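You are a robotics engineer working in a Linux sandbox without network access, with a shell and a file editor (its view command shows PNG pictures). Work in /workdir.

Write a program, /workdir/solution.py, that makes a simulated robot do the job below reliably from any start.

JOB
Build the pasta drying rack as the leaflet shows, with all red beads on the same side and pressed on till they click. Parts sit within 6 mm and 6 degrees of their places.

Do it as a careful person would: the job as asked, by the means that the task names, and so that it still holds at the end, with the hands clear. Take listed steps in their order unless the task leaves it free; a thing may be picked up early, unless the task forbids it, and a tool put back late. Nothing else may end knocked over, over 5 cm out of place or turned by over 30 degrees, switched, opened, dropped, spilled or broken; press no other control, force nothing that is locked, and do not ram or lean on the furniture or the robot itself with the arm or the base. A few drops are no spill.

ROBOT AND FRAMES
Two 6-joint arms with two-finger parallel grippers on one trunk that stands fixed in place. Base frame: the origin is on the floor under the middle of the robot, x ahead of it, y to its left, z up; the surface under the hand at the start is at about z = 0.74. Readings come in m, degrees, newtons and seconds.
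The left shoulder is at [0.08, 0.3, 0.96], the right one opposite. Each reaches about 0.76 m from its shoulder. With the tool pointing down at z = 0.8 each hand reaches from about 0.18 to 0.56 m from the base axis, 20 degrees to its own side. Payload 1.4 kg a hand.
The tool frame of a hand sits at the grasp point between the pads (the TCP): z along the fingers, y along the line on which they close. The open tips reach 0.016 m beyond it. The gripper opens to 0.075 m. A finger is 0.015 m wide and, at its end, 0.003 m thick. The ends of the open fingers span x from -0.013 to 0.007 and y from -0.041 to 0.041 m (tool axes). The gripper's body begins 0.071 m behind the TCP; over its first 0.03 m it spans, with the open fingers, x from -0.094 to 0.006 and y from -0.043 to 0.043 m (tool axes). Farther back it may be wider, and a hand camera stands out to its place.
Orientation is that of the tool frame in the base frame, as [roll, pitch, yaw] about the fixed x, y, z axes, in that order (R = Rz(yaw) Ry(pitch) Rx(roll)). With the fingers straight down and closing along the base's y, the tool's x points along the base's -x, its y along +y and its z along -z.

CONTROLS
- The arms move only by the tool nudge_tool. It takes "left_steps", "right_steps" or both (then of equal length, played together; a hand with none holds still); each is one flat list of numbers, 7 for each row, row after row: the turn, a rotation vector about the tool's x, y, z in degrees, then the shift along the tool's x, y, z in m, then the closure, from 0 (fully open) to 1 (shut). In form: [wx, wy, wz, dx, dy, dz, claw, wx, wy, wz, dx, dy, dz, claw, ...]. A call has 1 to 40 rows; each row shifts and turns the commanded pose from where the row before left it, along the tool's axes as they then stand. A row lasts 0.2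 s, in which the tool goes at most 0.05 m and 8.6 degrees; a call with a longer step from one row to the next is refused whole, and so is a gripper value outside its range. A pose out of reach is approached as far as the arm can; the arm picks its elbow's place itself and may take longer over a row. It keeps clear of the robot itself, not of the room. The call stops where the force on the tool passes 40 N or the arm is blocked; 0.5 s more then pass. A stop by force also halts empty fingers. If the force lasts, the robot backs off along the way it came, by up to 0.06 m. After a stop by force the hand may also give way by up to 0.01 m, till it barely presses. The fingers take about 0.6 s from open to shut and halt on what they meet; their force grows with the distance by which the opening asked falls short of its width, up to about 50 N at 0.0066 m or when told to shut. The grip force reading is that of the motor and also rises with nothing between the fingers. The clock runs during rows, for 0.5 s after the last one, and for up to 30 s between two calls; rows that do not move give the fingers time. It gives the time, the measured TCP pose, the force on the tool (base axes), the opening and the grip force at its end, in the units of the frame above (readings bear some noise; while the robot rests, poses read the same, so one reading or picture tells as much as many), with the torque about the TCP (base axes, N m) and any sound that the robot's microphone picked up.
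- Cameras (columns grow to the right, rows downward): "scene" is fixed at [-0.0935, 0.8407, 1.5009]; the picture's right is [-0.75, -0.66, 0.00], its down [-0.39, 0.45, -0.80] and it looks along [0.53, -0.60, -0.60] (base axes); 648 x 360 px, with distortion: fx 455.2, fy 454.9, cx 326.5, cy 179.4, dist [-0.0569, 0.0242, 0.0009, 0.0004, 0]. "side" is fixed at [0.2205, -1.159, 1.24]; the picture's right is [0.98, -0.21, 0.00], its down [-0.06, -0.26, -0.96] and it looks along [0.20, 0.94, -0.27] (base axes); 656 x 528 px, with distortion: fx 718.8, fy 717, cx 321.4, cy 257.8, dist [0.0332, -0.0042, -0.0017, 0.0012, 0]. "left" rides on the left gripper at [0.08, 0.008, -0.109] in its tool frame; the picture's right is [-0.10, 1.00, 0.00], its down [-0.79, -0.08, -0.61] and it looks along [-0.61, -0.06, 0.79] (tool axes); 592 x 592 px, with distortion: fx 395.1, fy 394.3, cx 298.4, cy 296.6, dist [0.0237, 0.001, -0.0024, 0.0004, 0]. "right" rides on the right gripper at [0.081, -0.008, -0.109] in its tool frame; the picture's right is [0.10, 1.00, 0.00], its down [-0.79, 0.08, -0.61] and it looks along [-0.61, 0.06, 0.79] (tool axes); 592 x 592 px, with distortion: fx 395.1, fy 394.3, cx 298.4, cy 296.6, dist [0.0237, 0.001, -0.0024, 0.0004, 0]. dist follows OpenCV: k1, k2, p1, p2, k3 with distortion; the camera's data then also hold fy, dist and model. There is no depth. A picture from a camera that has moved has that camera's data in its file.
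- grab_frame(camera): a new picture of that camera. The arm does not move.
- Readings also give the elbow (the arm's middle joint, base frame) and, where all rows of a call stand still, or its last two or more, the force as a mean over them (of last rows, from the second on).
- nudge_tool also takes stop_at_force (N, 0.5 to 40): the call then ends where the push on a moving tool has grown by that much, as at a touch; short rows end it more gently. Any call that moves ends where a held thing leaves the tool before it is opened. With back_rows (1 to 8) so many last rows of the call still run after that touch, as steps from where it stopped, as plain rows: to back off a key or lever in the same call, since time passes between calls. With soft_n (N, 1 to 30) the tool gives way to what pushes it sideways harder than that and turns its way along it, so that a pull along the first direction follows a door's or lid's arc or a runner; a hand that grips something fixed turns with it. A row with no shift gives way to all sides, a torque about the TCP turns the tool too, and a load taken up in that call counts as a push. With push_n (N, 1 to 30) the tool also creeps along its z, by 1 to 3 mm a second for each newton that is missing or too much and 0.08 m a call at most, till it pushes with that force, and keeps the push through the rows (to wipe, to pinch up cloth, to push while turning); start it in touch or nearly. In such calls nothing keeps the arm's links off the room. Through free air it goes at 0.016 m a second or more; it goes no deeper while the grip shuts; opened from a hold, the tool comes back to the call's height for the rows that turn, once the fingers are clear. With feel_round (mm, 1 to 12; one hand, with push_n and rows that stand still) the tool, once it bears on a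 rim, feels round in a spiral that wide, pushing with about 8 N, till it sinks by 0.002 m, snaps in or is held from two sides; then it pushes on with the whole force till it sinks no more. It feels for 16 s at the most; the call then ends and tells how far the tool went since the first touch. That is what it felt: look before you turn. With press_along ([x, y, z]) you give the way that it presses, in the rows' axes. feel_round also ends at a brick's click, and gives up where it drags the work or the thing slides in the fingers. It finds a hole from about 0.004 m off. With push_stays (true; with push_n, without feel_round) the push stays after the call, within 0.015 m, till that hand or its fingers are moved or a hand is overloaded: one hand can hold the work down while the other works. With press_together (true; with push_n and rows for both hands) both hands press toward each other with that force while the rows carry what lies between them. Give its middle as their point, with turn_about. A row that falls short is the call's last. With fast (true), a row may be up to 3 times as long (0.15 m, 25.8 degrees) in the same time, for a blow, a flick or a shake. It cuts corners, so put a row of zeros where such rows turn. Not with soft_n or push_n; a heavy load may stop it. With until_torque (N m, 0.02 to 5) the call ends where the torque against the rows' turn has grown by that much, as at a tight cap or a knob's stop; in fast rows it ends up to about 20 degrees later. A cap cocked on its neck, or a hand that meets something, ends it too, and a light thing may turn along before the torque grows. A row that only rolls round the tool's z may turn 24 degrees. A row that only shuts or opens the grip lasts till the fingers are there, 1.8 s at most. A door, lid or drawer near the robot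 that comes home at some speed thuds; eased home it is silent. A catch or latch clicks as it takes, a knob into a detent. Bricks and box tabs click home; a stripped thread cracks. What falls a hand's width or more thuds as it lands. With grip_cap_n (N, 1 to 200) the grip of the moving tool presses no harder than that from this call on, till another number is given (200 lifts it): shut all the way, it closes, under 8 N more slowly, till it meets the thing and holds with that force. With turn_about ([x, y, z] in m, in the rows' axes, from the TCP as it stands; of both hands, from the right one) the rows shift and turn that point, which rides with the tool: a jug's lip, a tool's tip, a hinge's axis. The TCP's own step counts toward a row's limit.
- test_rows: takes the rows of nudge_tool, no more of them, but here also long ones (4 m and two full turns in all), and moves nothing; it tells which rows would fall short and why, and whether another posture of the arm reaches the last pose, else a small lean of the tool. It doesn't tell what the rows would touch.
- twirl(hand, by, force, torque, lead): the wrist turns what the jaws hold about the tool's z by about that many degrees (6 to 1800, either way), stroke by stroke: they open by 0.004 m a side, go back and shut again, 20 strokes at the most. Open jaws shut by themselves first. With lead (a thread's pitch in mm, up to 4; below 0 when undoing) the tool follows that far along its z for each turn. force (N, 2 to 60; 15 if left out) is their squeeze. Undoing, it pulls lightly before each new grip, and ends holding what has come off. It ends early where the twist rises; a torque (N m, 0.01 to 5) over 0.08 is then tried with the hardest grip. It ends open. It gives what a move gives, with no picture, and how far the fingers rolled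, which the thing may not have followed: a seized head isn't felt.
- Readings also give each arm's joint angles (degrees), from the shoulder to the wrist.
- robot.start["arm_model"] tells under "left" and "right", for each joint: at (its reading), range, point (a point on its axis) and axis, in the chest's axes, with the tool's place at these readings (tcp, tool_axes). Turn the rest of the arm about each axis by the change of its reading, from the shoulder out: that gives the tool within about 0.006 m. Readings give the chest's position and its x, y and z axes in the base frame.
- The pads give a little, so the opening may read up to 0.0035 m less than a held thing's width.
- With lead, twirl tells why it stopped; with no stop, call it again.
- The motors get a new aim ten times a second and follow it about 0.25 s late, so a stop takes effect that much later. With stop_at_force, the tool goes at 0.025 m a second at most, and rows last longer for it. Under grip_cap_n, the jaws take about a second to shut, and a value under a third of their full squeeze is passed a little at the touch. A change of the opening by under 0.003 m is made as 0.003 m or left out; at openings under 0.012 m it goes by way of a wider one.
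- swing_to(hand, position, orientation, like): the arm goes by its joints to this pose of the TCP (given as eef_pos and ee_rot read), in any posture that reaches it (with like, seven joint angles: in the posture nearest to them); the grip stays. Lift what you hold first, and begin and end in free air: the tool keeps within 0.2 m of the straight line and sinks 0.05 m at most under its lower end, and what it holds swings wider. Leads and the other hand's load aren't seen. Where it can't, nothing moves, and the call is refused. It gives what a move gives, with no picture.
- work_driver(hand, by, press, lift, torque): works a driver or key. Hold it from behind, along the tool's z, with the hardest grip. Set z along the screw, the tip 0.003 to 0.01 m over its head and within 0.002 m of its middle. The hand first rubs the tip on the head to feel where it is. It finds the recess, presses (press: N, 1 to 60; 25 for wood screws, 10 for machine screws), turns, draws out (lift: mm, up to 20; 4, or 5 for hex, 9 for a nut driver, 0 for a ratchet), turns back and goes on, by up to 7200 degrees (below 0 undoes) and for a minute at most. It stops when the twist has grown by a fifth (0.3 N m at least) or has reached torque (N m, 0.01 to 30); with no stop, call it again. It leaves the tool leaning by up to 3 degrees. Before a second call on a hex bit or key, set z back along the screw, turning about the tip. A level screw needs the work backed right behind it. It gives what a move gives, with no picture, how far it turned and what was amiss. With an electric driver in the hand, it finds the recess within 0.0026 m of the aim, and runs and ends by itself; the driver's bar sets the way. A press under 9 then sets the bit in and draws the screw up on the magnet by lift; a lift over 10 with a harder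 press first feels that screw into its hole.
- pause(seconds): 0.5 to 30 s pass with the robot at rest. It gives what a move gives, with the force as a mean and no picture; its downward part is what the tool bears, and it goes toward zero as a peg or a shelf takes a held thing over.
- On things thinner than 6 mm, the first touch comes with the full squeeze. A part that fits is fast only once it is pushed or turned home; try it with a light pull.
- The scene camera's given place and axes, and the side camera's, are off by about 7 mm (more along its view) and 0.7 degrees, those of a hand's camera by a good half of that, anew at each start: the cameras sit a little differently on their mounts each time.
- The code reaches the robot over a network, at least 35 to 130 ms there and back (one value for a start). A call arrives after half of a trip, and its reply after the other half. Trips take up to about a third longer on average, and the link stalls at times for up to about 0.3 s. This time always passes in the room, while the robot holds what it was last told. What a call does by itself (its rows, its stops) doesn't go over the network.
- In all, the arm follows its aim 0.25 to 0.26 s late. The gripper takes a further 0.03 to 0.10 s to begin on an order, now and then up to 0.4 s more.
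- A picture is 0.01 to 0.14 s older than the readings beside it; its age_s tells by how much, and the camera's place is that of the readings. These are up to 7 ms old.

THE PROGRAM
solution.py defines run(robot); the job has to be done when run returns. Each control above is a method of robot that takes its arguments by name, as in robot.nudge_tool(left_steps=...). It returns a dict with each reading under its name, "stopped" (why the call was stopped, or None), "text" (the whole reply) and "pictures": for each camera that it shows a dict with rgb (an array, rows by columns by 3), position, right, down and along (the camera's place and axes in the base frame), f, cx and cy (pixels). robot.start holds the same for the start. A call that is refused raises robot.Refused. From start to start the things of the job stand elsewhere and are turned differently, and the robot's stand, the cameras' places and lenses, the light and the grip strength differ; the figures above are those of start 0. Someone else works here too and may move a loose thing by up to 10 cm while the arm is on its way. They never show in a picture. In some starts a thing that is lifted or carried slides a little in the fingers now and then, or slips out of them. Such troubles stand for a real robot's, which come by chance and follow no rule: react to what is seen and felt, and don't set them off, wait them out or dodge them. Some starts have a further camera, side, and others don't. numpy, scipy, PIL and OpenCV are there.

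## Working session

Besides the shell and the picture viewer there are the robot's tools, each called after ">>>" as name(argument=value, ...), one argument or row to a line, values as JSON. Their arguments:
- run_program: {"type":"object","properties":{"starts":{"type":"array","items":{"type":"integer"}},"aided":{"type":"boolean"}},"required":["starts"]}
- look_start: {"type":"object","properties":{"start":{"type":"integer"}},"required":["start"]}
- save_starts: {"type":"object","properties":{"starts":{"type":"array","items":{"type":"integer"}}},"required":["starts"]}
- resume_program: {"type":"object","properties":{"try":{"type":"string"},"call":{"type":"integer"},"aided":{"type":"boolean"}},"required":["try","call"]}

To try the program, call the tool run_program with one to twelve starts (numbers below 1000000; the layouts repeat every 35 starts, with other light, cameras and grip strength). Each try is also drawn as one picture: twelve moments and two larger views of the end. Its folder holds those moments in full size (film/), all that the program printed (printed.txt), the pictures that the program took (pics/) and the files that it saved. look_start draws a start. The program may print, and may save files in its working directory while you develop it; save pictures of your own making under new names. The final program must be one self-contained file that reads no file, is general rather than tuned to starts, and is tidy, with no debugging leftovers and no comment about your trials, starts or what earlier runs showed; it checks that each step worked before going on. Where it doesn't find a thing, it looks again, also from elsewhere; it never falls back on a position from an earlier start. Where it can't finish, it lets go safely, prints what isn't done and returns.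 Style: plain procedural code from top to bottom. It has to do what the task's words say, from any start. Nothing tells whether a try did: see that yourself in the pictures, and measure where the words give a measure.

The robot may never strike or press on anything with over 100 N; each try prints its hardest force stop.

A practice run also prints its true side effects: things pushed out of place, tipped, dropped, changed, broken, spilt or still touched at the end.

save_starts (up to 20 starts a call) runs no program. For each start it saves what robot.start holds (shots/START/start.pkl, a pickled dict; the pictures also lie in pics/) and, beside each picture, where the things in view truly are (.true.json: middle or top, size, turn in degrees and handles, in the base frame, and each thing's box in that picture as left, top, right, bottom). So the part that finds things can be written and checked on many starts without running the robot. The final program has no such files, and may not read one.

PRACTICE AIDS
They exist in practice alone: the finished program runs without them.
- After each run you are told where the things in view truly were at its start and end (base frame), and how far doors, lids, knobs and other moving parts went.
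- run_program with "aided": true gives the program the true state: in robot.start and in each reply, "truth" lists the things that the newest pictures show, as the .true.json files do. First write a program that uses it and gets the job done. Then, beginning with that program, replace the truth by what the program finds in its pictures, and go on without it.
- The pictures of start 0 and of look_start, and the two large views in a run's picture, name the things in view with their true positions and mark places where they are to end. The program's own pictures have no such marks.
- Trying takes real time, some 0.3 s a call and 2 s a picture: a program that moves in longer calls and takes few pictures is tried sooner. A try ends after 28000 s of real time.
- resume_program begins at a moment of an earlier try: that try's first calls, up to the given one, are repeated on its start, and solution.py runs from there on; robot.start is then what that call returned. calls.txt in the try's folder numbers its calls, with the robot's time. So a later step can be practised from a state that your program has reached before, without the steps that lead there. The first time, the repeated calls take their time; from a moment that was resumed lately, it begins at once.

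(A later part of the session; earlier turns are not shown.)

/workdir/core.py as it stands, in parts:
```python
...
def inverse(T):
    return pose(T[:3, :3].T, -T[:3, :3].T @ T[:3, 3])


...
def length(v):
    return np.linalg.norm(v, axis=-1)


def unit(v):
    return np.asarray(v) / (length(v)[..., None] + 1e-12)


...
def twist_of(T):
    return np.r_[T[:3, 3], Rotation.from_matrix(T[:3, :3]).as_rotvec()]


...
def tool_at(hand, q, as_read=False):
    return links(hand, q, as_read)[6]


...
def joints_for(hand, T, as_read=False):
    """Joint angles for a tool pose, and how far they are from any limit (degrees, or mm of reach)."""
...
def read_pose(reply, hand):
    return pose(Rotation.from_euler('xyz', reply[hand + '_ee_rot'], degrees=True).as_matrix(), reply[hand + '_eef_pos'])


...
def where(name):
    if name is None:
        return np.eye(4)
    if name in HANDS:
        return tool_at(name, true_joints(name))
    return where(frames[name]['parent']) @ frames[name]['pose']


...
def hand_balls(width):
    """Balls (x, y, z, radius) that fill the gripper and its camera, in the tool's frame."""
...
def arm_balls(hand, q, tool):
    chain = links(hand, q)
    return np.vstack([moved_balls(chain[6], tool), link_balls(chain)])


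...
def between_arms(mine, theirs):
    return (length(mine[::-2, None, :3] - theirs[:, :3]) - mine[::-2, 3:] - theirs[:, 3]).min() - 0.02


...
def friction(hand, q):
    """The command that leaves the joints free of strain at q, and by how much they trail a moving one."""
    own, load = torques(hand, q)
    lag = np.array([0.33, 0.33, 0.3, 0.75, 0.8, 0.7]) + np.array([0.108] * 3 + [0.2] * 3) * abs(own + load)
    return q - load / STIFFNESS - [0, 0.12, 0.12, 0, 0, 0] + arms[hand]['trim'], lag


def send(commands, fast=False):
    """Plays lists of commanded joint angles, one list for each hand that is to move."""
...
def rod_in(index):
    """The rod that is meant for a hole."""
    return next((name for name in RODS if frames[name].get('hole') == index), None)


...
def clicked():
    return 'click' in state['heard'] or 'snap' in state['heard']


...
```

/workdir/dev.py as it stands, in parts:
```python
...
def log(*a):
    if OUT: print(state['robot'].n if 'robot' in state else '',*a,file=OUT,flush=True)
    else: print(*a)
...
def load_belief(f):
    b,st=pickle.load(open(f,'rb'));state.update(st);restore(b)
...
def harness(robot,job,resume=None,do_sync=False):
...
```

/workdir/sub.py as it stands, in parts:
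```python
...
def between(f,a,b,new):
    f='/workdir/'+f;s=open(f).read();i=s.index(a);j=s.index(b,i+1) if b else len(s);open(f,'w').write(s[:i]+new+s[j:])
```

```bash
cd /workdir && ls runs | tail -20; cat o.sh v.py sub.py; for s in 0 49 3 43 54 66 10 44 57; do echo == $s; grep -E "press|heard|blocked" runs/034*_$s/out.txt runs/034*start$s/out.txt 2>/dev/null | cut -c1-220 | head -14; done
```

```text
032_start26
032_start7
033_start0
033_start10
033_start26
033_start3
033_start44
033_start7
034_start0
034_start10
034_start3
034_start43
034_start44
034_start48
034_start49
034_start54
034_start57
034_start63
034_start66
034_start7
#!/bin/bash
# o.sh [run] : shows the log of a run
d=${1:-$(ls -d runs/* | tail -1 | cut -d/ -f2)}; sed -e 's/  */ /g' -e 's/\[ /[/g' runs/$d/out.txt | cut -c1-${W:-140}
# v.py RUN n... : overlays of looks (belief before the look)
import sys
from dev import *
run=sys.argv[1];ims=[]
for a in sys.argv[2:]:
    if a.startswith('-'): continue
    p=load_look(run,int(a))
    im=overlay(p,s=1 if '-1' in sys.argv else 2,gain=1.3)
    ims.append(im[::-1,::-1].copy() if p['camera'][0] in 'lr' else im)
sheet(ims,2 if len(ims)<5 else 3,scale=(0.6 if len(ims)>1 and '-1' not in sys.argv else 1))
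def sub(f,*pairs):
    f='/workdir/'+f;s=open(f).read()
    for a,b in pairs:
        assert a in s,(f,a)
        s=s.replace(a,b)
    open(f,'w').write(s)
def between(f,a,b,new):
    f='/workdir/'+f;s=open(f).read();i=s.index(a);j=s.index(b,i+1) if b else len(s);open(f,'w').write(s[:i]+new+s[j:])
== 0
runs/034_start0/out.txt:716    >> heard: snap
runs/034_start0/out.txt:716 press True {'left': np.float64(13.5), 'right': np.float64(19.5)} [-9.6 -0.6 -0.3] [10.5  6.8  1. ]
runs/034_start0/out.txt:775 press False {'left': np.float64(16.5), 'right': np.float64(24.0)} [-8.5 -2.2 -1. ] [12.8  8.4  0.5]
runs/034_start0/out.txt:817 press False {'left': np.float64(16.5), 'right': np.float64(24.0)} [-8.8 -1.8 -0.9] [12.1  8.5  1.1]
runs/034_start0/out.txt:860 press False {'left': np.float64(16.5), 'right': np.float64(24.0)} [-7.3 -1.8 -0.6] [11.5  7.8  1.3]
runs/034_start0/out.txt:902 press False {'left': np.float64(16.5), 'right': np.float64(24.0)} [-7.2 -1.3 -1.2] [11.8  8.2  1.9]
== 49
runs/034_start49/out.txt:728 press False {'left': np.float64(13.5), 'right': np.float64(21.0)} [-6.7 -1.3 -1.6] [14.1  6.8  0.3]
runs/034_start49/out.txt:768 press False {'left': np.float64(13.5), 'right': np.float64(21.0)} [-6.4 -0.4 -0.6] [12.2  5.8  1.5]
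runs/034_start49/out.txt:806 press False {'left': np.float64(13.5), 'right': np.float64(21.0)} [-6.8 -0.2 -0. ] [12.7  6.5  1.5]
runs/034_start49/out.txt:843 press False {'left': np.float64(13.5), 'right': np.float64(21.0)} [-5.  -0.8 -0.5] [12.3  6.4  1.8]
== 3
runs/034_start3/out.txt:594 press False {'left': np.float64(15.0), 'right': np.float64(21.0)} [-8.1 -0.7  0.2] [11.8  6.3  0.8]
runs/034_start3/out.txt:633 press False {'left': np.float64(15.0), 'right': np.float64(21.0)} [-8.4  0.3  0.2] [10.8  5.8  0.5]
runs/034_start3/out.txt:672 press False {'left': np.float64(15.0), 'right': np.float64(21.0)} [-8.8 -0.3  0.4] [10.9  5.9  0.9]
runs/034_start3/out.txt:713    >> heard: snap
runs/034_start3/out.txt:713 press True {'left': np.float64(15.0), 'right': np.float64(21.0)} [-9.7  0.3  0.1] [10.9  6.3  1. ]
runs/034_start3/out.txt:763    >> heard: snap
runs/034_start3/out.txt:763 press True {'left': np.float64(15.0), 'right': np.float64(15.0)} [-10.3   1.1   0.7] [6.2 3.8 1. ]
runs/034_start3/out.txt:831    >> heard: snap
runs/034_start3/out.txt:831 press True {'left': np.float64(15.0), 'right': np.float64(15.0)} [-7.9  0.7  1. ] [4.9 2.6 0.7]
runs/034_start3/out.txt:879    >> heard: snap
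runs/034_start3/out.txt:879 press True {'left': np.float64(18.0), 'right': np.float64(18.0)} [-10.    1.5   0.7] [5.7 3.1 1.4]
runs/034_start3/out.txt:925    >> heard: snap
runs/034_start3/out.txt:925 press True {'left': np.float64(12.0), 'right': np.float64(12.0)} [-9.6  1.1  0.8] [3.5 2.  1. ]
runs/034_start3/out.txt:971    >> heard: snap
== 43
runs/034_start43/out.txt:891    >> stops so far: 1 | stopped in row 2 (left hand): the arm was blocked; the commanded pose is now the measured one
runs/034_start43/out.txt:893 TROUBLE the arm was stopped: stopped in row 2 (left hand): the arm was blocked; the commanded pose is now the measured one
== 54
runs/034_start54/out.txt:737    >> stops so far: 1 | stopped in row 2 (left hand): the arm was blocked; the commanded pose is now the measured one
runs/034_start54/out.txt:739 TROUBLE the arm was stopped: stopped in row 2 (left hand): the arm was blocked; the commanded pose is now the measured one
runs/034_start54/out.txt:783    >> heard: snap | stops so far: 2 | stopped in row 2 (left hand): the arm was blocked; the commanded pose is now the measured one
runs/034_start54/out.txt:785 TROUBLE the arm was stopped: stopped in row 2 (left hand): the arm was blocked; the commanded pose is now the measured one
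runs/034_start54/out.txt:831    >> stops so far: 3 | stopped in row 2 (left hand): the arm was blocked; the commanded pose is now the measured one
runs/034_start54/out.txt:833 TROUBLE the arm was stopped: stopped in row 2 (left hand): the arm was blocked; the commanded pose is now the measured one
== 66
runs/034_start66/out.txt:722    >> stops so far: 1 | stopped in row 2 (left hand): the arm was blocked; the commanded pose is now the measured one
runs/034_start66/out.txt:724 TROUBLE the arm was stopped: stopped in row 2 (left hand): the arm was blocked; the commanded pose is now the measured one
runs/034_start66/out.txt:764    >> stops so far: 2 | stopped in row 2 (left hand): the arm was blocked; the commanded pose is now the measured one
runs/034_start66/out.txt:766 TROUBLE the arm was stopped: stopped in row 2 (left hand): the arm was blocked; the commanded pose is now the measured one
runs/034_start66/out.txt:801    >> stops so far: 3 | stopped in row 2 (left hand): the arm was blocked; the commanded pose is now the measured one
runs/034_start66/out.txt:803 TROUBLE the arm was stopped: stopped in row 2 (left hand): the arm was blocked; the commanded pose is now the measured one
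runs/034_start66/out.txt:839    >> stops so far: 4 | stopped in row 2 (left hand): the arm was blocked; the commanded pose is now the measured one
runs/034_start66/out.txt:841 TROUBLE the arm was stopped: stopped in row 2 (left hand): the arm was blocked; the commanded pose is now the measured one
runs/034_start66/out.txt:841 FAILED the arm was stopped: stopped in row 2 (left hand): the arm was blocked; the commanded pose is now the measured one ['attempt', 'fit_bead', 'press_on', 'send']
== 10
runs/034_start10/out.txt:638    >> heard: snap
runs/034_start10/out.txt:638 press True {'left': np.float64(9.0), 'right': np.float64(9.0)} [-7.8  1.1 -0.3] [6.5 3.7 1.2]
runs/034_start10/out.txt:688    >> heard: snap
runs/034_start10/out.txt:688 press True {'left': np.float64(15.0), 'right': np.float64(15.0)} [-9.9 -1.  -0.5] [6.1 4.2 1.2]
runs/034_start10/out.txt:733    >> heard: snap
runs/034_start10/out.txt:733 press True {'left': np.float64(10.5), 'right': np.float64(10.5)} [-9.1  1.5 -0.5] [4.6 3.3 0.6]
runs/034_start10/out.txt:779    >> heard: snap
runs/034_start10/out.txt:779 press True {'left': np.float64(13.5), 'right': np.float64(13.5)} [-8.6  1.1  0.4] [4.1 2.6 1.5]
runs/034_start10/out.txt:826    >> heard: snap
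runs/034_start10/out.txt:826 press True {'left': np.float64(12.0), 'right': np.float64(12.0)} [-8.3  1.1 -0.1] [3.2 2.5 0.9]
runs/034_start10/out.txt:879    >> heard: snap
runs/034_start10/out.txt:879 press True {'left': np.float64(21.0), 'right': np.float64(21.0)} [-10.7   1.2   0.5] [4.3 3.7 2. ]
== 44
runs/034_start44/out.txt:664    >> heard: snap
runs/034_start44/out.txt:664 press True {'left': np.float64(16.5), 'right': np.float64(22.5)} [-8.1 -0.2 -0. ] [9.4 6.6 1.1]
runs/034_start44/out.txt:726    >> heard: snap
runs/034_start44/out.txt:726 press True {'left': np.float64(18.0), 'right': np.float64(21.0)} [-10.8   0.1   1.1] [6.4 4.5 1.8]
runs/034_start44/out.txt:772    >> heard: snap
runs/034_start44/out.txt:772 press True {'left': np.float64(12.0), 'right': np.float64(12.0)} [-7.2  0.5  0.3] [3.3 2.7 1.1]
runs/034_start44/out.txt:825    >> heard: snap
runs/034_start44/out.txt:825 press True {'left': np.float64(19.5), 'right': np.float64(19.5)} [-9.6 -0.1  1.3] [4.8 4.4 1.4]
runs/034_start44/out.txt:877    >> heard: snap
runs/034_start44/out.txt:877 press True {'left': np.float64(21.0), 'right': np.float64(21.0)} [-8.7  0.5  1.1] [3.4 3.6 1.5]
runs/034_start44/out.txt:932    >> heard: snap
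runs/034_start44/out.txt:932 press True {'left': np.float64(21.0), 'right': np.float64(21.0)} [-8.5  0.5  1.2] [3.  2.9 1.5]
== 57
runs/034_start57/out.txt:705    >> heard: snap
runs/034_start57/out.txt:705 press True {'left': np.float64(13.5), 'right': np.float64(13.5)} [-10.8   2.9   1.1] [7.2 3.3 0.2]
runs/034_start57/out.txt:756    >> heard: snap
runs/034_start57/out.txt:756 press True {'left': np.float64(13.5), 'right': np.float64(13.5)} [-8.6  2.4  0.8] [5.9 3.2 0.6]
runs/034_start57/out.txt:829    >> heard: snap
runs/034_start57/out.txt:829 press True {'left': np.float64(18.0), 'right': np.float64(25.5)} [-6.7  0.1  0.9] [10.   5.2  0.9]
runs/034_start57/out.txt:902    >> heard: snap
runs/034_start57/out.txt:902 press True {'left': np.float64(19.5), 'right': np.float64(25.5)} [-6.   1.2  1.3] [8.4 3.6 1.7]
runs/034_start57/out.txt:949    >> heard: snap
runs/034_start57/out.txt:949 press True {'left': np.float64(13.5), 'right': np.float64(13.5)} [-6.5  1.1  1.5] [4.2 2.2 0.8]
runs/034_start57/out.txt:995    >> heard: snap
runs/034_start57/out.txt:995 press True {'left': np.float64(10.5), 'right': np.float64(10.5)} [-5.1  1.6  1.4] [2.9 1.6 0.8]
```

```bash
cd /workdir && cat > tmp/b1.py <<'E'
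import sys;sys.path.insert(0,'/workdir')
from dev import *
np.set_printoptions(precision=1,suppress=True,linewidth=170)
for run,a,b in (('034_start66',716,723),('034_start54',732,738),('034_start43',886,892),('034_start49',716,729),('034_start0',769,776)):
    print(run)
    rows=pickle.load(open('runs/%s/rows.pkl'%run,'rb'))
    for i,(n,k,r,c) in enumerate(rows[:-1]):
        if a<=n<=b:
            s=''
            for h in HANDS:
                d=twist_of(inverse(read_pose(r,h))@c[h])
                s+=' %s %.0fmm %.1fdeg F%s'%(h[0],length(d[:3])/MM,length(d[3:])/DEG,np.array(r[h+'_ft_force']))
            print(n,s,r['stopped'] and 'STOP', np.array(r['left_eef_pos'])*1000 if n==a else '')
E
python tmp/b1.py; cat top.py
```

```text
034_start66
716  l 35mm 5.2deg F[ 0.3  3.7 -0.3] r 28mm 4.5deg F[ 0.5 -3.7  0. ] None [727.  110.1 987.3]
717  l 47mm 7.0deg F[1.  5.1 0.1] r 37mm 6.0deg F[ 0.8 -6.1  1.5] None 
718  l 59mm 8.7deg F[-3.   8.2 -0.3] r 47mm 7.6deg F[-0.2 -7.2  0.5] None 
719  l 70mm 10.4deg F[-0.9  9.  -0.4] r 57mm 9.1deg F[ 0.8 -8.2 -0.1] None 
720  l 82mm 12.2deg F[ 1.4 10.2  0.2] r 66mm 10.6deg F[  0.5 -10.   -0.5] None 
721  l 94mm 13.9deg F[ 1.4 11.8 -0.6] r 75mm 12.1deg F[ -0.6 -11.6   0.3] None 
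722  l 114mm 16.6deg F[ 0.3  2.5 -0.1] r 92mm 14.5deg F[ 0.6 -1.2  0.4] STOP 
723  l 2mm 0.2deg F[2.4 0.3 0.3] r 93mm 14.6deg F[ 0.2 -1.3 -0.3] None 
034_start54
732  l 56mm 7.9deg F[ 2.6  6.  -1.2] r 33mm 5.5deg F[-6.  -5.3 -0.1] None [706.3 124.  975.7]
733  l 66mm 9.5deg F[ 1.1  8.6 -1.5] r 39mm 6.5deg F[-5.1 -6.3 -0.8] None 
734  l 77mm 11.1deg F[5.7 9.7 0.2] r 46mm 7.7deg F[-3.2 -7.7 -0.3] None 
735  l 88mm 12.7deg F[ 7.  11.5  1.4] r 53mm 8.7deg F[-5.1 -9.  -0.6] None 
736  l 99mm 14.4deg F[ 8.3 12.2  0.4] r 60mm 10.0deg F[ -4.5 -11.7  -0.8] None 
737  l 118mm 17.0deg F[1.5 1.9 0.6] r 74mm 11.7deg F[ 2.8 -1.6  0.7] STOP 
738  l 1mm 0.2deg F[ 1.9 -0.2  0. ] r 74mm 11.8deg F[ 3.7 -1.2  0.9] None 
034_start43
886  l 33mm 4.8deg F[-0.4  4.6  0.6] r 34mm 4.8deg F[-1.2 -4.1 -0.4] None [727.8 155.8 994.8]
887  l 44mm 6.5deg F[-0.7  5.4  1. ] r 46mm 6.3deg F[-0.5 -5.2 -0.5] None 
888  l 56mm 8.2deg F[-2.9  7.3 -0.3] r 57mm 8.0deg F[-1.9 -7.7 -0.1] None 
889  l 67mm 9.9deg F[-2.8  8.9 -0.1] r 70mm 9.7deg F[-2.9 -8.9  0.2] None 
890  l 78mm 11.8deg F[-2.6  9.5 -0.5] r 81mm 11.4deg F[-2.2 -9.9 -0.3] None 
891  l 98mm 14.5deg F[-0.4  1.5  0.7] r 98mm 13.8deg F[ 0.9 -0.9 -0.2] STOP 
892  l 2mm 0.3deg F[ 1.5  0.  -0.8] r 99mm 13.9deg F[ 1.1 -0.9 -0.6] None 
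034_start49
716  l 34mm 5.0deg F[4.1 4.4 1. ] r 23mm 3.7deg F[-0.6 -3.9  0.3] None [702.6 120.  978.2]
717  l 45mm 6.7deg F[4.9 5.7 0.5] r 31mm 5.0deg F[-1.2 -5.5 -0.8] None 
718  l 57mm 8.4deg F[ 3.7  6.7 -0.1] r 39mm 6.3deg F[-2.3 -6.5  0.4] None 
719  l 68mm 10.1deg F[6.1 9.6 1.1] r 47mm 7.6deg F[-2.  -8.8 -0.1] None 
720  l 80mm 11.8deg F[ 5.8  9.4 -0.2] r 55mm 9.0deg F[-2.5 -9.8 -0.9] None 
721  l 91mm 13.6deg F[ 8.  11.   0.1] r 63mm 10.4deg F[ -2.6 -10.5   0.4] None 
722  l 102mm 15.2deg F[ 5.1 13.   0.4] r 71mm 11.7deg F[ -2.  -12.2   0.1] None 
723  l 103mm 15.2deg F[ 1.6 13.7 -0.2] r 79mm 13.0deg F[ -1.4 -14.   -0.4] None 
724  l 103mm 15.3deg F[ 1.5 14.4 -1.1] r 87mm 14.3deg F[ -2.1 -14.1   0.1] None 
725  l 103mm 15.4deg F[ 1.2 14.2 -1.4] r 95mm 15.6deg F[  0.2 -14.4  -0.3] None 
726  l 104mm 15.7deg F[-1.4 14.9 -0.7] r 102mm 16.9deg F[ -1.3 -15.4  -0.2] None 
727  l 106mm 16.5deg F[ 1.4 14.2 -0.3] r 107mm 18.0deg F[ -2.2 -15.8   0.8] None 
728  l 104mm 16.5deg F[ 1.2 14.1 -0.9] r 107mm 18.1deg F[  0.  -16.7  -0.3] None 
729  l 9mm 1.4deg F[-2.2  1.1 -1.1] r 4mm 0.6deg F[-0.9  0.3  0.7] None 
034_start0
769  l 108mm 17.6deg F[ 5.4 16.4  0.4] r 73mm 11.6deg F[ -2.7 -15.7  -0.5] None [660.8 186.6 977.2]
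770  l 109mm 17.5deg F[ 4.6 16.   0.1] r 80mm 12.6deg F[ -3.  -15.8  -0.3] None 
771  l 109mm 17.6deg F[ 5.2 17.   1. ] r 86mm 13.7deg F[ -1.8 -17.3   0.6] None 
772  l 109mm 17.7deg F[ 5.2 16.9  0.8] r 93mm 14.7deg F[ -0.7 -17.2  -0.3] None 
773  l 110mm 18.1deg F[ 4.8 17.8  0.6] r 98mm 15.7deg F[ -3.5 -18.7   0.3] None 
774  l 111mm 18.6deg F[ 5.  16.8  1.5] r 103mm 16.6deg F[ -3.  -18.6   0.4] None 
775  l 109mm 18.7deg F[ 3.8 17.7 -0.1] r 103mm 16.8deg F[ -2.8 -18.6  -0.3] None 
776  l 9mm 1.3deg F[3.5 1.5 0.3] r 4mm 0.4deg F[ 1.3 -0.2 -0.8] None 
from dry import *
def top(title='',S=330):
    im=np.full((int(.85*S),int(1.35*S),3),255,np.uint8)
    px=lambda p:(int((.75-p[1])*S),int((.95-p[0])*S))
    for x in np.arange(.2,.95,.1): cv2.line(im,px((x,.75)),px((x,-.6)),(230,230,230))
    for y in np.arange(-.5,.75,.1): cv2.line(im,px((.1,y)),px((.95,y)),(230,230,230) if abs(y)>.01 else (180,180,180))
    for n in things():
        col={'r':(0,140,200),'b':(0,0,255),'t':(200,100,0),'u':(0,120,0)}.get(n[0],(60,60,60))
        for part in solids(frames[n]['shape']):
            P=apply(where(n),part['middle']+part['half']*np.array(list(itertools.product((-1,1),repeat=3))))
            cv2.polylines(im,[cv2.convexHull(np.array([px(p) for p in P]))],True,col,1)
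    for y in(.3,-.3): cv2.circle(im,px((.1,y)),4,(0,0,0),-1)
    cv2.putText(im,str(title),(5,18),0,.6,(0,0,0),2);return im
def tops(ims,cols=3):
    while len(ims)%cols: ims.append(ims[0]*0+255)
    cv2.imwrite('tmp/m.png',np.vstack([np.hstack(ims[i:i+cols]) for i in range(0,len(ims),cols)]))
if __name__=='__main__': tops([top(s) for s in dry_layouts([int(x) for x in sys.argv[1:]])])
```

```bash
cd /workdir && cat > tmp/b1.py <<'E'
import sys;sys.path.insert(0,'/workdir')
from dev import *
np.set_printoptions(precision=1,suppress=True,linewidth=170)
for run,a,b in (('034_start66',721,722),('034_start54',736,737),('034_start43',890,891),('034_start49',727,727),('034_start0',774,774),('034_start57',828,828),('034_start57',901,901),('034_start44',663,663),('034_start3',593,593)):
    print(run)
    rows=pickle.load(open('runs/%s/rows.pkl'%run,'rb'))
    for i,(n,k,r,c) in enumerate(rows[:-1]):
        if a<=n<=b:
            s=''
            for h in HANDS:
                q=joints_for(h,read_pose(r,h),True)[0];qc,room=joints_for(h,c[h],True)
                s+='\n    %s q%s dq%s room %.0f'%(h[0],q,qc-q,room)
            print(n,r['stopped'] and 'STOP',s)
            if r['stopped'] and run=='034_start43': print(r['text'])
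E
python tmp/b1.py; grep -rl "blocked" runs/*/out.txt | head -20
```

```text
034_start66
721 None 
    l q[ -9.3  55.9  51.9   8.  -44.7  81.5] dq[-6.   0.2 -0.2 -1.3 -8.3 -0.2] room 28
    r q[  2.   56.6  78.2 -48.2  58.7 -86.7] dq[ 5.  -0.  -0.3  0.3  7.1  0. ] room 22
722 STOP 
    l q[ -8.8  55.9  51.8   8.3 -44.3  81.7] dq[-7.3  0.1 -0.2 -1.8 -9.7 -0.5] room 28
    r q[  1.5  56.7  78.1 -48.   58.5 -86.9] dq[ 6.2 -0.  -0.3  0.1  8.3  0.2] room 21
034_start54
736 None 
    l q[ -5.2  58.7  47.6  19.  -59.6  94.8] dq[-6.7 -0.9  0.4  1.3 -8.5 -0.7] room 20
    r q[  4.5  49.4  55.5  24.4  62.3 -54.3] dq[ 4.4  0.2 -0.9 -1.6  5.7 -0.4] room 20
737 STOP 
    l q[ -4.7  58.8  47.7  18.9 -59.1  95.1] dq[-8.  -1.   0.5  1.4 -9.9 -1. ] room 19
    r q[  3.9  49.8  54.6  25.7  62.3 -55. ] dq[ 5.6 -0.2  0.  -3.2  6.4  0.2] room 19
034_start43
890 None 
    l q[ -4.8  56.6  77.3 -48.  -47.5  90.9] dq[-5.1  0.3 -0.7  0.6 -6.7  0.3] room 27
    r q[  6.5  82.2  25.4 -13.5  57.1 -90.1] dq[ 5.   0.2 -0.7  0.2  6.3 -0. ] room 2
891 STOP 
    l q[ -4.3  56.7  77.1 -47.8 -47.2  91. ] dq[-6.5  0.2 -0.6  0.4 -8.   0.1] room 27
    r q[  6.2  81.1  27.7 -14.8  56.7 -90.1] dq[ 6.1  1.3 -3.   1.4  7.7  0.1] room 2
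time: 2105.6
left_eef_pos: [0.729, 0.1579, 0.9947]
left_ee_rot: [87.3, -3.9, 38.7]
left_ft_force: [-0.4, 1.5, 0.7]
left_ft_torque: [0.02, -0.01, 0.0]
left_width: 0.022
left_grasp_force: 55.0
left_joint angles: [4.3, 56.7, 0.0, 77.1, -47.8, 42.9, -91.0]
left_elbow: [0.2998, 0.282, 1.1049]
right_eef_pos: [0.7768, -0.1062, 0.9647]
right_ee_rot: [-92.2, 3.2, -27.1]
right_ft_force: [0.9, -0.9, -0.2]
right_ft_torque: [0.06, -0.02, 0.03]
right_width: 0.0216
right_grasp_force: 54.5
right_joint angles: [6.2, 81.1, 0.0, 27.7, -14.8, 33.2, -90.1]
right_elbow: [0.3388, -0.27, 1.001]
left joints allow a turn about the tool's z of: [20.0, -200.0]
right joints allow a turn about the tool's z of: [20.0, -20.0]
chest position: [0.0, -0.0001, 0.9599]
chest axes: [[1.0, 0.0, 0.0], [0.0, 1.0, 0.0], [0.0, 0.0, 1.0]]
stops so far: 1
stopped in row 2 (left hand): the arm was blocked; the commanded pose is now the measured one
034_start49
727 None 
    l q[ -7.7  52.1  58.5  12.5 -48.3  94.6] dq[ -6.6  -0.2  -0.6   0.6 -10.6  -0.4] room 24
    r q[  4.9  49.1  93.4 -54.   59.4 -86.1] dq[ 7.5 -0.3 -0.4  0.6 10.5 -0.6] room 18
034_start0
774 None 
    l q[  0.6  42.3  74.4  12.8 -57.5  98.8] dq[ -7.5  -0.7   0.7   1.5 -12.2  -0.4] room 18
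    r q[ 10.7  47.8  96.3 -55.5  64.5 -86. ] dq[ 7.9 -0.2 -1.   1.   8.7 -0.4] room 15
034_start57
828 None 
    l q[-10.7  39.5  59.4  54.5 -41.9  81. ] dq[ -7.   -0.1  -0.5  -4.  -13.7  -0.6] room 32
    r q[  4.   36.5 118.7 -63.7  66.8 -89.1] dq[ 7.9 -0.3 -0.5  1.  11.7 -0.7] room 10
034_start57
901 None 
    l q[-15.5  28.   75.1  49.5 -28.7  77.7] dq[ -7.    0.3  -1.3  -6.1 -16.1  -0.6] room 41
    r q[  5.6  31.5  78.9  45.8  60.8 -78. ] dq[ 7.4 -0.1 -0.4 -2.6 13.8  0. ] room 13
034_start44
663 None 
    l q[ -0.2  37.9  71.4  33.2 -48.3  97.8] dq[ -7.2  -0.6   0.8   0.1 -12.3  -0.6] room 21
    r q[ 11.7  49.   95.2 -53.7  64.8 -86.2] dq[ 7.5 -0.1 -1.   0.8  7.4 -0.8] room 16
034_start3
593 None 
    l q[ -4.5  44.2  72.3   7.3 -49.2  93.5] dq[ -7.1  -0.3   0.3  -0.1 -11.2  -0.2] room 25
    r q[  8.6  49.   93.6 -53.1  57.7 -88.9] dq[ 7.7 -0.2 -0.7  0.4 10.5 -0.4] room 20
runs/029_start26/out.txt
runs/030_start26/out.txt
runs/034_start43/out.txt
runs/034_start54/out.txt
runs/034_start66/out.txt
```

```bash
cd /workdir && cat > tmp/b1.py <<'E'
import sys;sys.path.insert(0,'/workdir')
from dev import *
np.set_printoptions(precision=1,suppress=True,linewidth=170)
load_belief('runs/034_start49/ck_729.pkl')
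for run,a,b in (('029_start26',-1,0),('030_start26',-1,0),('034_start66',-1,0),('034_start54',-1,0),('034_start43',-1,0),('034_start49',727,727),('034_start0',774,774),('034_start57',828,828),('034_start57',901,901),('034_start44',663,663),('034_start3',593,593)):
    rows=pickle.load(open('runs/%s/rows.pkl'%run,'rb'))
    for i,(n,k,r,c) in enumerate(rows[:-1]):
        if a<=n<=b or (a<0 and r['stopped']):
            if a<0: r=rows[i-1][2]
            s='';B={};M={}
            for h in HANDS:
                q=joints_for(h,read_pose(r,h),True)[0];qc,room=joints_for(h,c[h],True)
                B[h]=arm_balls(h,qc,hand_balls(.022));M[h]=arm_balls(h,q,hand_balls(.022))
                d=twist_of(inverse(read_pose(r,h))@c[h])
                s+=' %s %.0fmm %.1fdeg'%(h[0],length(d[:3])/MM,length(d[3:])/DEG)
            print(run,n,'STOP' if a<0 else '    ',s,'cc %.0f cm %.0f mc %.0f'%tuple(1000*(between_arms(x,y)+.02) for x,y in((B['left'],B['right']),(B['left'],M['right']),(M['left'],B['right']))),'tcp %.0f'%(1000*length((c['left']-c['right'])[:3,3])), 'dt %.2f'%(rows[i][2]['time']-rows[i-1][2]['time']))
E
python tmp/b1.py
```

```text
029_start26 227 STOP  l 124mm 19.4deg r 97mm 15.7deg cc 22 cm 103 mc 136 tcp 60 dt 1.50
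030_start26 227 STOP  l 126mm 21.4deg r 67mm 8.5deg cc 51 cm 112 mc 170 tcp 86 dt 1.50
034_start66 722 STOP  l 107mm 15.8deg r 86mm 13.8deg cc 55 cm 137 mc 157 tcp 89 dt 1.40
034_start66 764 STOP  l 105mm 15.2deg r 84mm 13.6deg cc 61 cm 141 mc 159 tcp 95 dt 1.40
034_start66 801 STOP  l 106mm 15.5deg r 84mm 13.6deg cc 59 cm 139 mc 158 tcp 92 dt 1.40
034_start66 839 STOP  l 105mm 15.1deg r 83mm 13.6deg cc 61 cm 141 mc 159 tcp 95 dt 1.40
034_start54 737 STOP  l 111mm 16.1deg r 67mm 11.2deg cc 55 cm 111 mc 166 tcp 93 dt 1.50
034_start54 783 STOP  l 111mm 16.1deg r 75mm 12.6deg cc 51 cm 111 mc 162 tcp 90 dt 1.70
034_start54 831 STOP  l 110mm 16.3deg r 72mm 11.4deg cc 57 cm 115 mc 167 tcp 95 dt 1.60
034_start43 891 STOP  l 91mm 13.6deg r 93mm 13.1deg cc 71 cm 161 mc 137 tcp 98 dt 1.60
034_start49 727       l 106mm 16.5deg r 107mm 18.0deg cc 40 cm 118 mc 134 tcp 79 dt 0.90
034_start0 774       l 111mm 18.6deg r 103mm 16.6deg cc 50 cm 119 mc 153 tcp 90 dt 1.00
034_start57 828       l 104mm 18.4deg r 100mm 19.6deg cc 52 cm 130 mc 149 tcp 93 dt 1.00
034_start57 901       l 111mm 21.5deg r 96mm 18.4deg cc 36 cm 125 mc 125 tcp 73 dt 1.00
034_start44 663       l 105mm 17.5deg r 96mm 15.0deg cc 49 cm 128 mc 153 tcp 88 dt 1.00
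034_start3 593       l 109mm 17.6deg r 109mm 18.2deg cc 32 cm 116 mc 132 tcp 71 dt 1.00
```

```bash
cd /workdir && cat > tmp/b1.py <<'E'
import sys;sys.path.insert(0,'/workdir')
from dev import *
np.set_printoptions(precision=1,suppress=True,linewidth=170)
for run,a,b in (('029_start26',223,227),('034_start66',718,722),('034_start54',733,737),('034_start43',887,891),('034_start49',719,728),('034_start0',764,770),('034_start57',895,901)):
    rows=pickle.load(open('runs/%s/rows.pkl'%run,'rb'));print(run)
    for h in HANDS:
      s=''
      for i,(n,k,r,c) in enumerate(rows[:-1]):
        if a<=n<=b:
                p=rows[i-1]
                d=twist_of(inverse(read_pose(p[2],h))@c[h]);m=twist_of(inverse(read_pose(p[2],h))@read_pose(r,h));st=twist_of(inverse(p[3][h])@c[h])
                s+=' [%.0f+%.0f mv%.1f F%.0f%s]'%(length(d[:3])/MM,length(st[:3])/MM,m[:3]@unit(d[:3])/MM,length(np.array(r[h+'_ft_force'])),' STOP'*bool(r['stopped']))
      print('  ',h[0],s)
E
python tmp/b1.py
```

```text
029_start26
   l  [79+13 mv1.2 F12] [91+12 mv1.5 F14] [102+12 mv1.6 F17] [113+13 mv1.2 F18] [124+12 mv-8.8 F3 STOP]
   r  [62+9 mv0.2 F11] [71+9 mv0.5 F13] [79+9 mv0.4 F14] [88+9 mv0.4 F16] [97+9 mv-7.1 F1 STOP]
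034_start66
   l  [60+13 mv1.3 F9] [72+13 mv1.3 F9] [84+13 mv1.4 F10] [96+13 mv1.3 F12] [107+13 mv-7.0 F3 STOP]
   r  [48+10 mv0.6 F7] [58+10 mv0.9 F8] [67+10 mv1.0 F10] [76+10 mv0.6 F12] [86+10 mv-6.0 F1 STOP]
034_start54
   l  [68+12 mv1.1 F9] [78+12 mv1.2 F11] [89+12 mv1.2 F14] [100+12 mv0.8 F15] [111+11 mv-7.1 F2 STOP]
   r  [40+8 mv1.1 F8] [47+8 mv0.6 F8] [54+8 mv0.9 F10] [60+8 mv0.7 F13] [67+8 mv-6.6 F3 STOP]
034_start43
   l  [45+12 mv1.5 F6] [57+13 mv1.3 F8] [68+12 mv1.2 F9] [80+13 mv1.5 F10] [91+13 mv-7.8 F2 STOP]
   r  [47+13 mv0.9 F5] [59+13 mv1.5 F8] [70+13 mv0.4 F9] [82+12 mv1.4 F10] [93+13 mv-4.6 F1 STOP]
034_start49
   l  [69+12 mv1.1 F11] [81+13 mv0.9 F11] [92+12 mv0.7 F14] [103+12 mv0.7 F14] [103+1 mv0.2 F14] [103+1 mv-0.1 F15] [103+0 mv-0.1 F14] [103+0 mv-1.0 F15] [103+1 mv-2.4 F14] [103+3 mv-0.7 F14]
   r  [48+9 mv0.7 F9] [56+9 mv0.5 F10] [64+9 mv0.6 F11] [72+9 mv0.5 F12] [80+9 mv0.8 F14] [88+9 mv0.6 F14] [96+9 mv1.0 F14] [103+9 mv1.5 F15] [110+9 mv3.7 F16] [107+1 mv0.5 F17]
034_start0
   l  [60+11 mv0.7 F11] [70+10 mv1.0 F11] [80+11 mv0.9 F12] [90+10 mv0.7 F14] [99+10 mv0.9 F17] [109+11 mv0.9 F17] [109+1 mv-0.0 F17]
   r  [39+7 mv0.5 F9] [46+7 mv0.7 F9] [53+7 mv0.5 F11] [60+7 mv0.4 F12] [67+7 mv0.6 F14] [73+7 mv0.4 F16] [80+7 mv0.6 F16]
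034_start57
   l  [86+9 mv0.4 F16] [94+9 mv0.8 F16] [102+9 mv0.4 F19] [111+9 mv0.6 F20] [111+1 mv0.0 F21] [111+0 mv0.0 F20] [111+0 mv-0.4 F20]
   r  [61+6 mv0.4 F15] [67+6 mv0.4 F16] [73+6 mv0.0 F18] [79+6 mv0.9 F19] [85+6 mv0.3 F19] [91+6 mv0.2 F20] [97+6 mv0.9 F20]
```

```bash
cd /workdir && cat > tmp/b1.py <<'E'
import sys;sys.path.insert(0,'/workdir')
from dev import *
np.set_printoptions(precision=1,suppress=True,linewidth=170)
for run,a,ck in (('034_start66',722,724),('034_start54',737,739),('034_start43',891,893),('034_start49',727,729),('034_start0',774,776),('034_start3',593,595)):
    rows=pickle.load(open('runs/%s/rows.pkl'%run,'rb'));load_belief('runs/%s/ck_%d.pkl'%(run,ck));s=''
    for h in HANDS:
        for i,(n,k,r,c) in enumerate(rows[:-1]):
            if n==a: s+=' %s %.0f (before %.0f)'%(h,length((c[h]-where(h))[:3,3])/MM,length((rows[i-1][3][h]-where(h))[:3,3])/MM)
    print(run,s)
E
python tmp/b1.py
```

```text
034_start66  left 114 (before 101) right 93 (before 83)
034_start54  left 118 (before 107) right 83 (before 76)
034_start43  left 107 (before 94) right 90 (before 78)
034_start49  left 112 (before 113) right 118 (before 109)
034_start0  left 115 (before 116) right 111 (before 104)
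034_start3  left 115 (before 115) right 118 (before 110)
```

```bash
cd /workdir && cat > solution.py <<'E'
import sys
sys.path.insert(0,'/workdir')
from dev import *
def job():
    rod=rod_in(0);axis=where(rod)[:3,0]
    start = {hand: tool_at(hand, arms[hand]['q'], True) for hand in HANDS}
    def command(hand, force):
        end, outward = (where(rod) @ TIP, axis) if hand == 'left' else (where(rod), -axis)
        arms[hand]['load'] = (inverse(where(hand)) @ end)[:3, 3], outward * force
        return friction(hand, joints_for(hand, start[hand], True)[0])[0]
    def show(t):
        r=state['reply'];log(t,*['%s %s F%s'%(h[0],(where(rod)[:3,:3].T@(read_pose(r,h)-start[h])[:3,3]/MM).round(1),np.array(r[h+'_ft_force'])) for h in HANDS],r['time'])
    send({h:[command(h,f) for f in np.linspace(0,10,8)] for h in HANDS});show('pre')
    R=state['robot']
    rows={h+'_steps':[0,0,0,0,0,0,1.0]*15 for h in HANDS}
    for i in range(2):
        try: state['reply']=R.nudge_tool(push_n=30,press_together=True,**rows);show('together')
        except R.Refused as e: log('refused',e)
    state['reply']=R.pause(seconds=1);show('after')
def run(robot): harness(robot,job,'034_start49/ck_729.pkl')
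E
```

```text
(no output)
```

>>> resume_program(
  try="034_start49",
  call=729,
  aided=true,
)

```text
start 49: the program ran to its end; ended at 1556 s after 4 calls; force stops 0; side effects: tallarin rod is still touched; tallarin bead is still touched; tallarin upright is still touched; tallarin rod is still touched; tallarin rod is still touched; picture: runs/035_start49/film.png
truly, at the start (base frame, m): pasta rack foot middle [0.588, -0.001, 0.766], turned -85.0 degrees; flour tray middle [0.51, 0.439, 0.749], turned 106.0 degrees; rack upright middle [0.617, 0.28, 0.867], turned -110.0 degrees; rack upright middle [0.595, 0.22, 0.867], turned -110.0 degrees; drying rod middle [0.502, -0.196, 0.763], turned -102.0 degrees; drying rod middle [0.494, -0.235, 0.763], turned -102.0 degrees; drying rod middle [0.485, -0.274, 0.763], turned -102.0 degrees; drying rod middle [0.477, -0.313, 0.763], turned -102.0 degrees; drying rod middle [0.469, -0.353, 0.763], turned -102.0 degrees; drying rod middle [0.461, -0.392, 0.763], turned -102.0 degrees; end bead middle [0.425, 0.244, 0.757], turned 171.0 degrees; end bead middle [0.417, 0.19, 0.757], turned 171.0 degrees; end bead middle [0.41, 0.137, 0.757], turned 171.0 degrees; end bead middle [0.402, 0.083, 0.757], turned 171.0 degrees; end bead middle [0.395, 0.03, 0.757], turned 171.0 degrees; end bead middle [0.388, -0.024, 0.757], turned -8.0 degrees
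truly, at the end (base frame, m): pasta rack foot middle [0.621, 0.01, 0.77], turned -93.0 degrees; flour tray middle [0.62, 0.012, 0.771], turned 87.0 degrees; rack upright middle [0.626, -0.09, 0.877], turned -93.0 degrees; rack upright middle [0.635, 0.11, 0.877], turned -93.0 degrees; drying rod middle [0.738, 0.002, 0.969], turned -2.0 degrees; drying rod middle [0.699, -0.008, 0.971], turned -2.0 degrees; drying rod middle [0.659, 0.013, 0.975], turned -2.0 degrees; drying rod middle [0.62, 0.018, 0.978], turned -1.0 degrees; drying rod middle [0.58, 0.017, 0.981], turned -1.0 degrees; drying rod middle [0.54, 0.021, 0.985], turned 0.0 degrees; end bead middle [0.425, 0.244, 0.757], turned 171.0 degrees; end bead middle [0.417, 0.19, 0.757], turned 171.0 degrees; end bead middle [0.741, 0.132, 0.971], turned -176.0 degrees; end bead middle [0.402, 0.083, 0.757], turned 171.0 degrees; end bead middle [0.395, 0.03, 0.757], turned 171.0 degrees; end bead middle [0.388, -0.024, 0.757], turned -8.0 degrees
```

```bash
cd /workdir && W=330 ./o.sh 035_start49 | head -20; grep -A14 -E "^7[0-2][0-9] " runs/034_start49/out.txt | sed -e 's/  */ /g' | grep -E "seen|press|pushed|STEP|home" | head -12
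```

```text
729 replay dq [-0.02 -0. 0.01 -0.01 0.02 -0. ] [0.02 -0.01 -0.02 0. -0. 0.01]
730 pre l [-4.9 1. 1. ] F[2.8 8.5 0.3] r [6.8 3.4 0.2] F[-1.2 -9.3 -0.7] 1547.0
731 >> stops so far: 1 | stopped in row 15 (left hand): the arm was blocked (hand on something outside); the commanded pose is now the measured one
731 together l [0.2 -15.5 -2.5] F[1.4 2.7 0.7] r [11.5 -39.3 -3. ] F[-0.8 -2. 0.4] 1550.9
732 >> stops so far: 1
732 together l [7.7 -28.4 1. ] F[-9. 17.4 1.2] r [30.5 -58.9 -2.6] F[-10. -16.8 0.5] 1554.5
733 >> stops so far: 1
733 after l [7.6 -28.5 1.1] F[-8.9 17. 2.2] r [30.4 -59.2 -2.5] F[-10. -17.8 1.6] 1556.0
733 CK end t=1556 cpu=2
705 pushed [ 3.5 1.6 0.3 -0.1 0.6 0.2]
707 seen [ 2.5 1.8 0.5 -0. 0.5 0.3] aim [ 2.1 3.7 2.6 0.5 -0.3 -0.2]
712 pushed [ 7.3 1.7 0.5 0.1 -0. -0.1]
714 seen [ 7. 1.7 0.4 0. -0.4 -0.1] aim [ 2.1 1.8 1.4 0.3 -0.3 -0.1]
728 press False {'left': np.float64(13.5), 'right': np.float64(21.0)} [-6.7 -1.3 -1.6] [14.1 6.8 0.3]
752 pushed [ 7.5 0.7 0.4 0.1 0.1 -0.2]
754 seen [ 7.4 0.9 0.1 0.2 -0.3 -0.3] aim [ 2.3 3.7 2.8 0.6 -0.3 -0.2]
768 press False {'left': np.float64(13.5), 'right': np.float64(21.0)} [-6.4 -0.4 -0.6] [12.2 5.8 1.5]
```

```bash
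cd /workdir && python - <<'E'
from sub import *
between('solution.py',"    R=state['robot']","def run","""    for top in (16,20,24,28,32):
        try:
            state['heard']=''
            send({h:[command(h,f) for f in (10,10,(10+top)/2,top)] for h in HANDS},True);show('top %d'%top)
            send({h:[command(h,f) for f in ((10+top)/2,10,10)] for h in HANDS},True);show('back')
        except Failed as e: show('stop')
        if clicked(): break
""")
E
```

```text
(no output)
```

>>> resume_program(
  try="034_start49",
  call=729,
  aided=true,
)

```text
start 49: the program ran to its end; ended at 1557 s after 10 calls; force stops 0; side effects: tallarin rod is still touched; tallarin bead is still touched; picture: runs/036_start49/film.png
truly, at the start (base frame, m): pasta rack foot middle [0.588, -0.001, 0.766], turned -85.0 degrees; flour tray middle [0.51, 0.439, 0.749], turned 106.0 degrees; rack upright middle [0.617, 0.28, 0.867], turned -110.0 degrees; rack upright middle [0.595, 0.22, 0.867], turned -110.0 degrees; drying rod middle [0.502, -0.196, 0.763], turned -102.0 degrees; drying rod middle [0.494, -0.235, 0.763], turned -102.0 degrees; drying rod middle [0.485, -0.274, 0.763], turned -102.0 degrees; drying rod middle [0.477, -0.313, 0.763], turned -102.0 degrees; drying rod middle [0.469, -0.353, 0.763], turned -102.0 degrees; drying rod middle [0.461, -0.392, 0.763], turned -102.0 degrees; end bead middle [0.425, 0.244, 0.757], turned 171.0 degrees; end bead middle [0.417, 0.19, 0.757], turned 171.0 degrees; end bead middle [0.41, 0.137, 0.757], turned 171.0 degrees; end bead middle [0.402, 0.083, 0.757], turned 171.0 degrees; end bead middle [0.395, 0.03, 0.757], turned 171.0 degrees; end bead middle [0.388, -0.024, 0.757], turned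 -8.0 degrees
truly, at the end (base frame, m): pasta rack foot middle [0.588, 0.006, 0.766], turned -97.0 degrees; flour tray middle [0.587, 0.008, 0.767], turned 83.0 degrees; rack upright middle [0.574, -0.097, 0.873], turned -98.0 degrees; rack upright middle [0.603, 0.11, 0.873], turned -97.0 degrees; drying rod middle [0.688, -0.01, 0.972], turned -8.0 degrees; drying rod middle [0.647, -0.011, 0.972], turned -8.0 degrees; drying rod middle [0.609, 0.001, 0.972], turned -8.0 degrees; drying rod middle [0.569, 0.002, 0.972], turned -8.0 degrees; drying rod middle [0.529, 0.01, 0.973], turned -8.0 degrees; drying rod middle [0.49, 0.017, 0.973], turned -9.0 degrees; end bead middle [0.425, 0.244, 0.757], turned 171.0 degrees; end bead middle [0.417, 0.19, 0.757], turned 171.0 degrees; end bead middle [0.707, 0.117, 0.971], turned 172.0 degrees; end bead middle [0.402, 0.083, 0.757], turned 171.0 degrees; end bead middle [0.395, 0.03, 0.757], turned 171.0 degrees; end bead middle [0.388, -0.024, 0.757], turned -8.0 degrees
```

```bash
cd /workdir && W=230 ./o.sh | head -30
```

```text
729 replay dq [-0.02 -0. 0.01 -0.01 0.02 -0. ] [0.02 -0.01 -0.02 0. -0. 0.01]
730 pre l [-4.9 1. 1. ] F[3. 8.5 0.4] r [6.8 3.4 0.2] F[-1.2 -9.4 -0.7] 1547.0
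731 >> stops so far: 1 | stopped in row 4 (left hand): the arm was blocked; the commanded pose is now the measured one
732 >> stops so far: 1
733 >> stops so far: 1
733 stop l [0.5 -0. 0.1] F[1.1 -0.8 0.6] r [2.1 0.8 -0.2] F[0.9 -0.7 -0.2] 1550.4
734 >> stops so far: 2 | stopped in row 4 (left hand): the arm was blocked; the commanded pose is now the measured one
735 >> stops so far: 2
736 >> stops so far: 2
736 stop l [0.2 0.9 1.7] F[-0.2 0. -0.1] r [2. 0.9 -0.4] F[-0.5 0.7 1.2] 1553.8
737 >> heard: snap | stops so far: 3 | stopped in row 4 (left hand): the arm was blocked; the commanded pose is now the measured one
738 >> stops so far: 3
739 >> stops so far: 3
739 stop l [-1.2 -0.1 -0.4] F[0.5 0.4 0.1] r [2.3 0.8 -0.4] F[-1. -0.1 0.4] 1557.3
739 CK end t=1557 cpu=1
```

```bash
cd /workdir && python - <<'E'
from sub import *
between('solution.py',"    for top in","def run","""    for n,top in ((1,20),(1,24),(1,28),(2,16),(2,20),(2,24),(2,28),(2,32)):
        try:
            state['heard']=''
            send({h:[command(h,f) for f in (10,10)+(top,)*n+(10,10)] for h in HANDS},True);show('%d top %d'%(n,top))
        except Failed as e: show('%d stop %d'%(n,top))
""")
E
```

```text
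(no output)
```

>>> resume_program(
  try="034_start49",
  call=729,
  aided=true,
)

```text
start 49: the program ran to its end; ended at 1562 s after 11 calls; force stops 0; side effects: tallarin rod is still touched; tallarin rod is still touched; tallarin bead is still touched; picture: runs/037_start49/film.png
truly, at the start (base frame, m): pasta rack foot middle [0.588, -0.001, 0.766], turned -85.0 degrees; flour tray middle [0.51, 0.439, 0.749], turned 106.0 degrees; rack upright middle [0.617, 0.28, 0.867], turned -110.0 degrees; rack upright middle [0.595, 0.22, 0.867], turned -110.0 degrees; drying rod middle [0.502, -0.196, 0.763], turned -102.0 degrees; drying rod middle [0.494, -0.235, 0.763], turned -102.0 degrees; drying rod middle [0.485, -0.274, 0.763], turned -102.0 degrees; drying rod middle [0.477, -0.313, 0.763], turned -102.0 degrees; drying rod middle [0.469, -0.353, 0.763], turned -102.0 degrees; drying rod middle [0.461, -0.392, 0.763], turned -102.0 degrees; end bead middle [0.425, 0.244, 0.757], turned 171.0 degrees; end bead middle [0.417, 0.19, 0.757], turned 171.0 degrees; end bead middle [0.41, 0.137, 0.757], turned 171.0 degrees; end bead middle [0.402, 0.083, 0.757], turned 171.0 degrees; end bead middle [0.395, 0.03, 0.757], turned 171.0 degrees; end bead middle [0.388, -0.024, 0.757], turned -8.0 degrees
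truly, at the end (base frame, m): pasta rack foot middle [0.588, 0.006, 0.766], turned -97.0 degrees; flour tray middle [0.587, 0.008, 0.767], turned 83.0 degrees; rack upright middle [0.573, -0.097, 0.873], turned -98.0 degrees; rack upright middle [0.603, 0.11, 0.873], turned -97.0 degrees; drying rod middle [0.688, -0.01, 0.972], turned -9.0 degrees; drying rod middle [0.647, -0.011, 0.972], turned -9.0 degrees; drying rod middle [0.609, 0.001, 0.972], turned -9.0 degrees; drying rod middle [0.569, 0.002, 0.973], turned -9.0 degrees; drying rod middle [0.529, 0.01, 0.973], turned -9.0 degrees; drying rod middle [0.49, 0.017, 0.973], turned -10.0 degrees; end bead middle [0.425, 0.244, 0.757], turned 171.0 degrees; end bead middle [0.417, 0.19, 0.757], turned 171.0 degrees; end bead middle [0.708, 0.117, 0.971], turned 171.0 degrees; end bead middle [0.402, 0.083, 0.757], turned 171.0 degrees; end bead middle [0.395, 0.03, 0.757], turned 171.0 degrees; end bead middle [0.388, -0.024, 0.757], turned -8.0 degrees
```

```bash
cd /workdir && W=230 ./o.sh | grep -v -E "stops so far: [0-9]+$" | head -30
```

```text
729 replay dq [-0.02 -0. 0.01 -0.01 0.02 -0. ] [0.02 -0.01 -0.02 0. -0. 0.01]
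730 pre l [-4.9 1. 1. ] F[3.5 8.5 0.5] r [6.8 3.4 0.2] F[-1.2 -9.4 -0.6] 1547.0
731 1 top 20 l [-5.1 1.1 0.7] F[2.8 8.8 -0.1] r [6.8 3.4 0. ] F[0.1 -8.7 -0.7] 1548.6
732 1 top 24 l [-5.1 1.2 2.7] F[-6.8 9.6 -1. ] r [6.6 3.3 -0.2] F[-0.4 -8. 0.2] 1550.3
733 1 top 28 l [-5.3 0.5 0.4] F[0.8 8.4 -1.1] r [7.1 4.1 0.6] F[-0.6 -8.3 0.2] 1551.8
734 2 top 16 l [-5.5 0.4 0.3] F[-1.9 8.3 0.1] r [7. 4.1 0.6] F[-0.5 -8.6 0. ] 1553.6
735 2 top 20 l [-5.7 -0. 0.1] F[2.7 8.7 -0.9] r [6.8 4. 0.5] F[-0.3 -8.4 -0.8] 1555.4
736 >> heard: snap
736 2 top 24 l [-6.6 -0.1 0.1] F[7.1 7.5 0. ] r [6.1 3.9 0.3] F[-2.2 -8.1 -0.6] 1557.1
737 2 top 28 l [-6.7 -0.2 -0.2] F[5.3 9. 0.4] r [6.9 4.2 0.4] F[-0.3 -9.8 -0.1] 1558.9
738 >> stops so far: 1 | stopped in row 6 (left hand): the arm was blocked; the commanded pose is now the measured one
740 2 stop 32 l [-2.3 -1.2 -0.9] F[0.5 0.3 0.2] r [4.6 2.2 0.1] F[-0.5 -1.3 0.3] 1562.0
740 CK end t=1562 cpu=1
```

```bash
cd /workdir && python - <<'E'
from sub import *
between('solution.py',"    for n,top in","def run","""    for top in (16,19,22,25,28,31,34):
        try:
            state['heard']=''
            up=list(np.linspace(5,top,6))
            send({h:[command(h,f) for f in up+[top]*2+up[::-1]+[5,5]] for h in HANDS});show('top %d'%top)
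        except Failed as e: show('stop %d'%top)
""")
E
```

```text
(no output)
```

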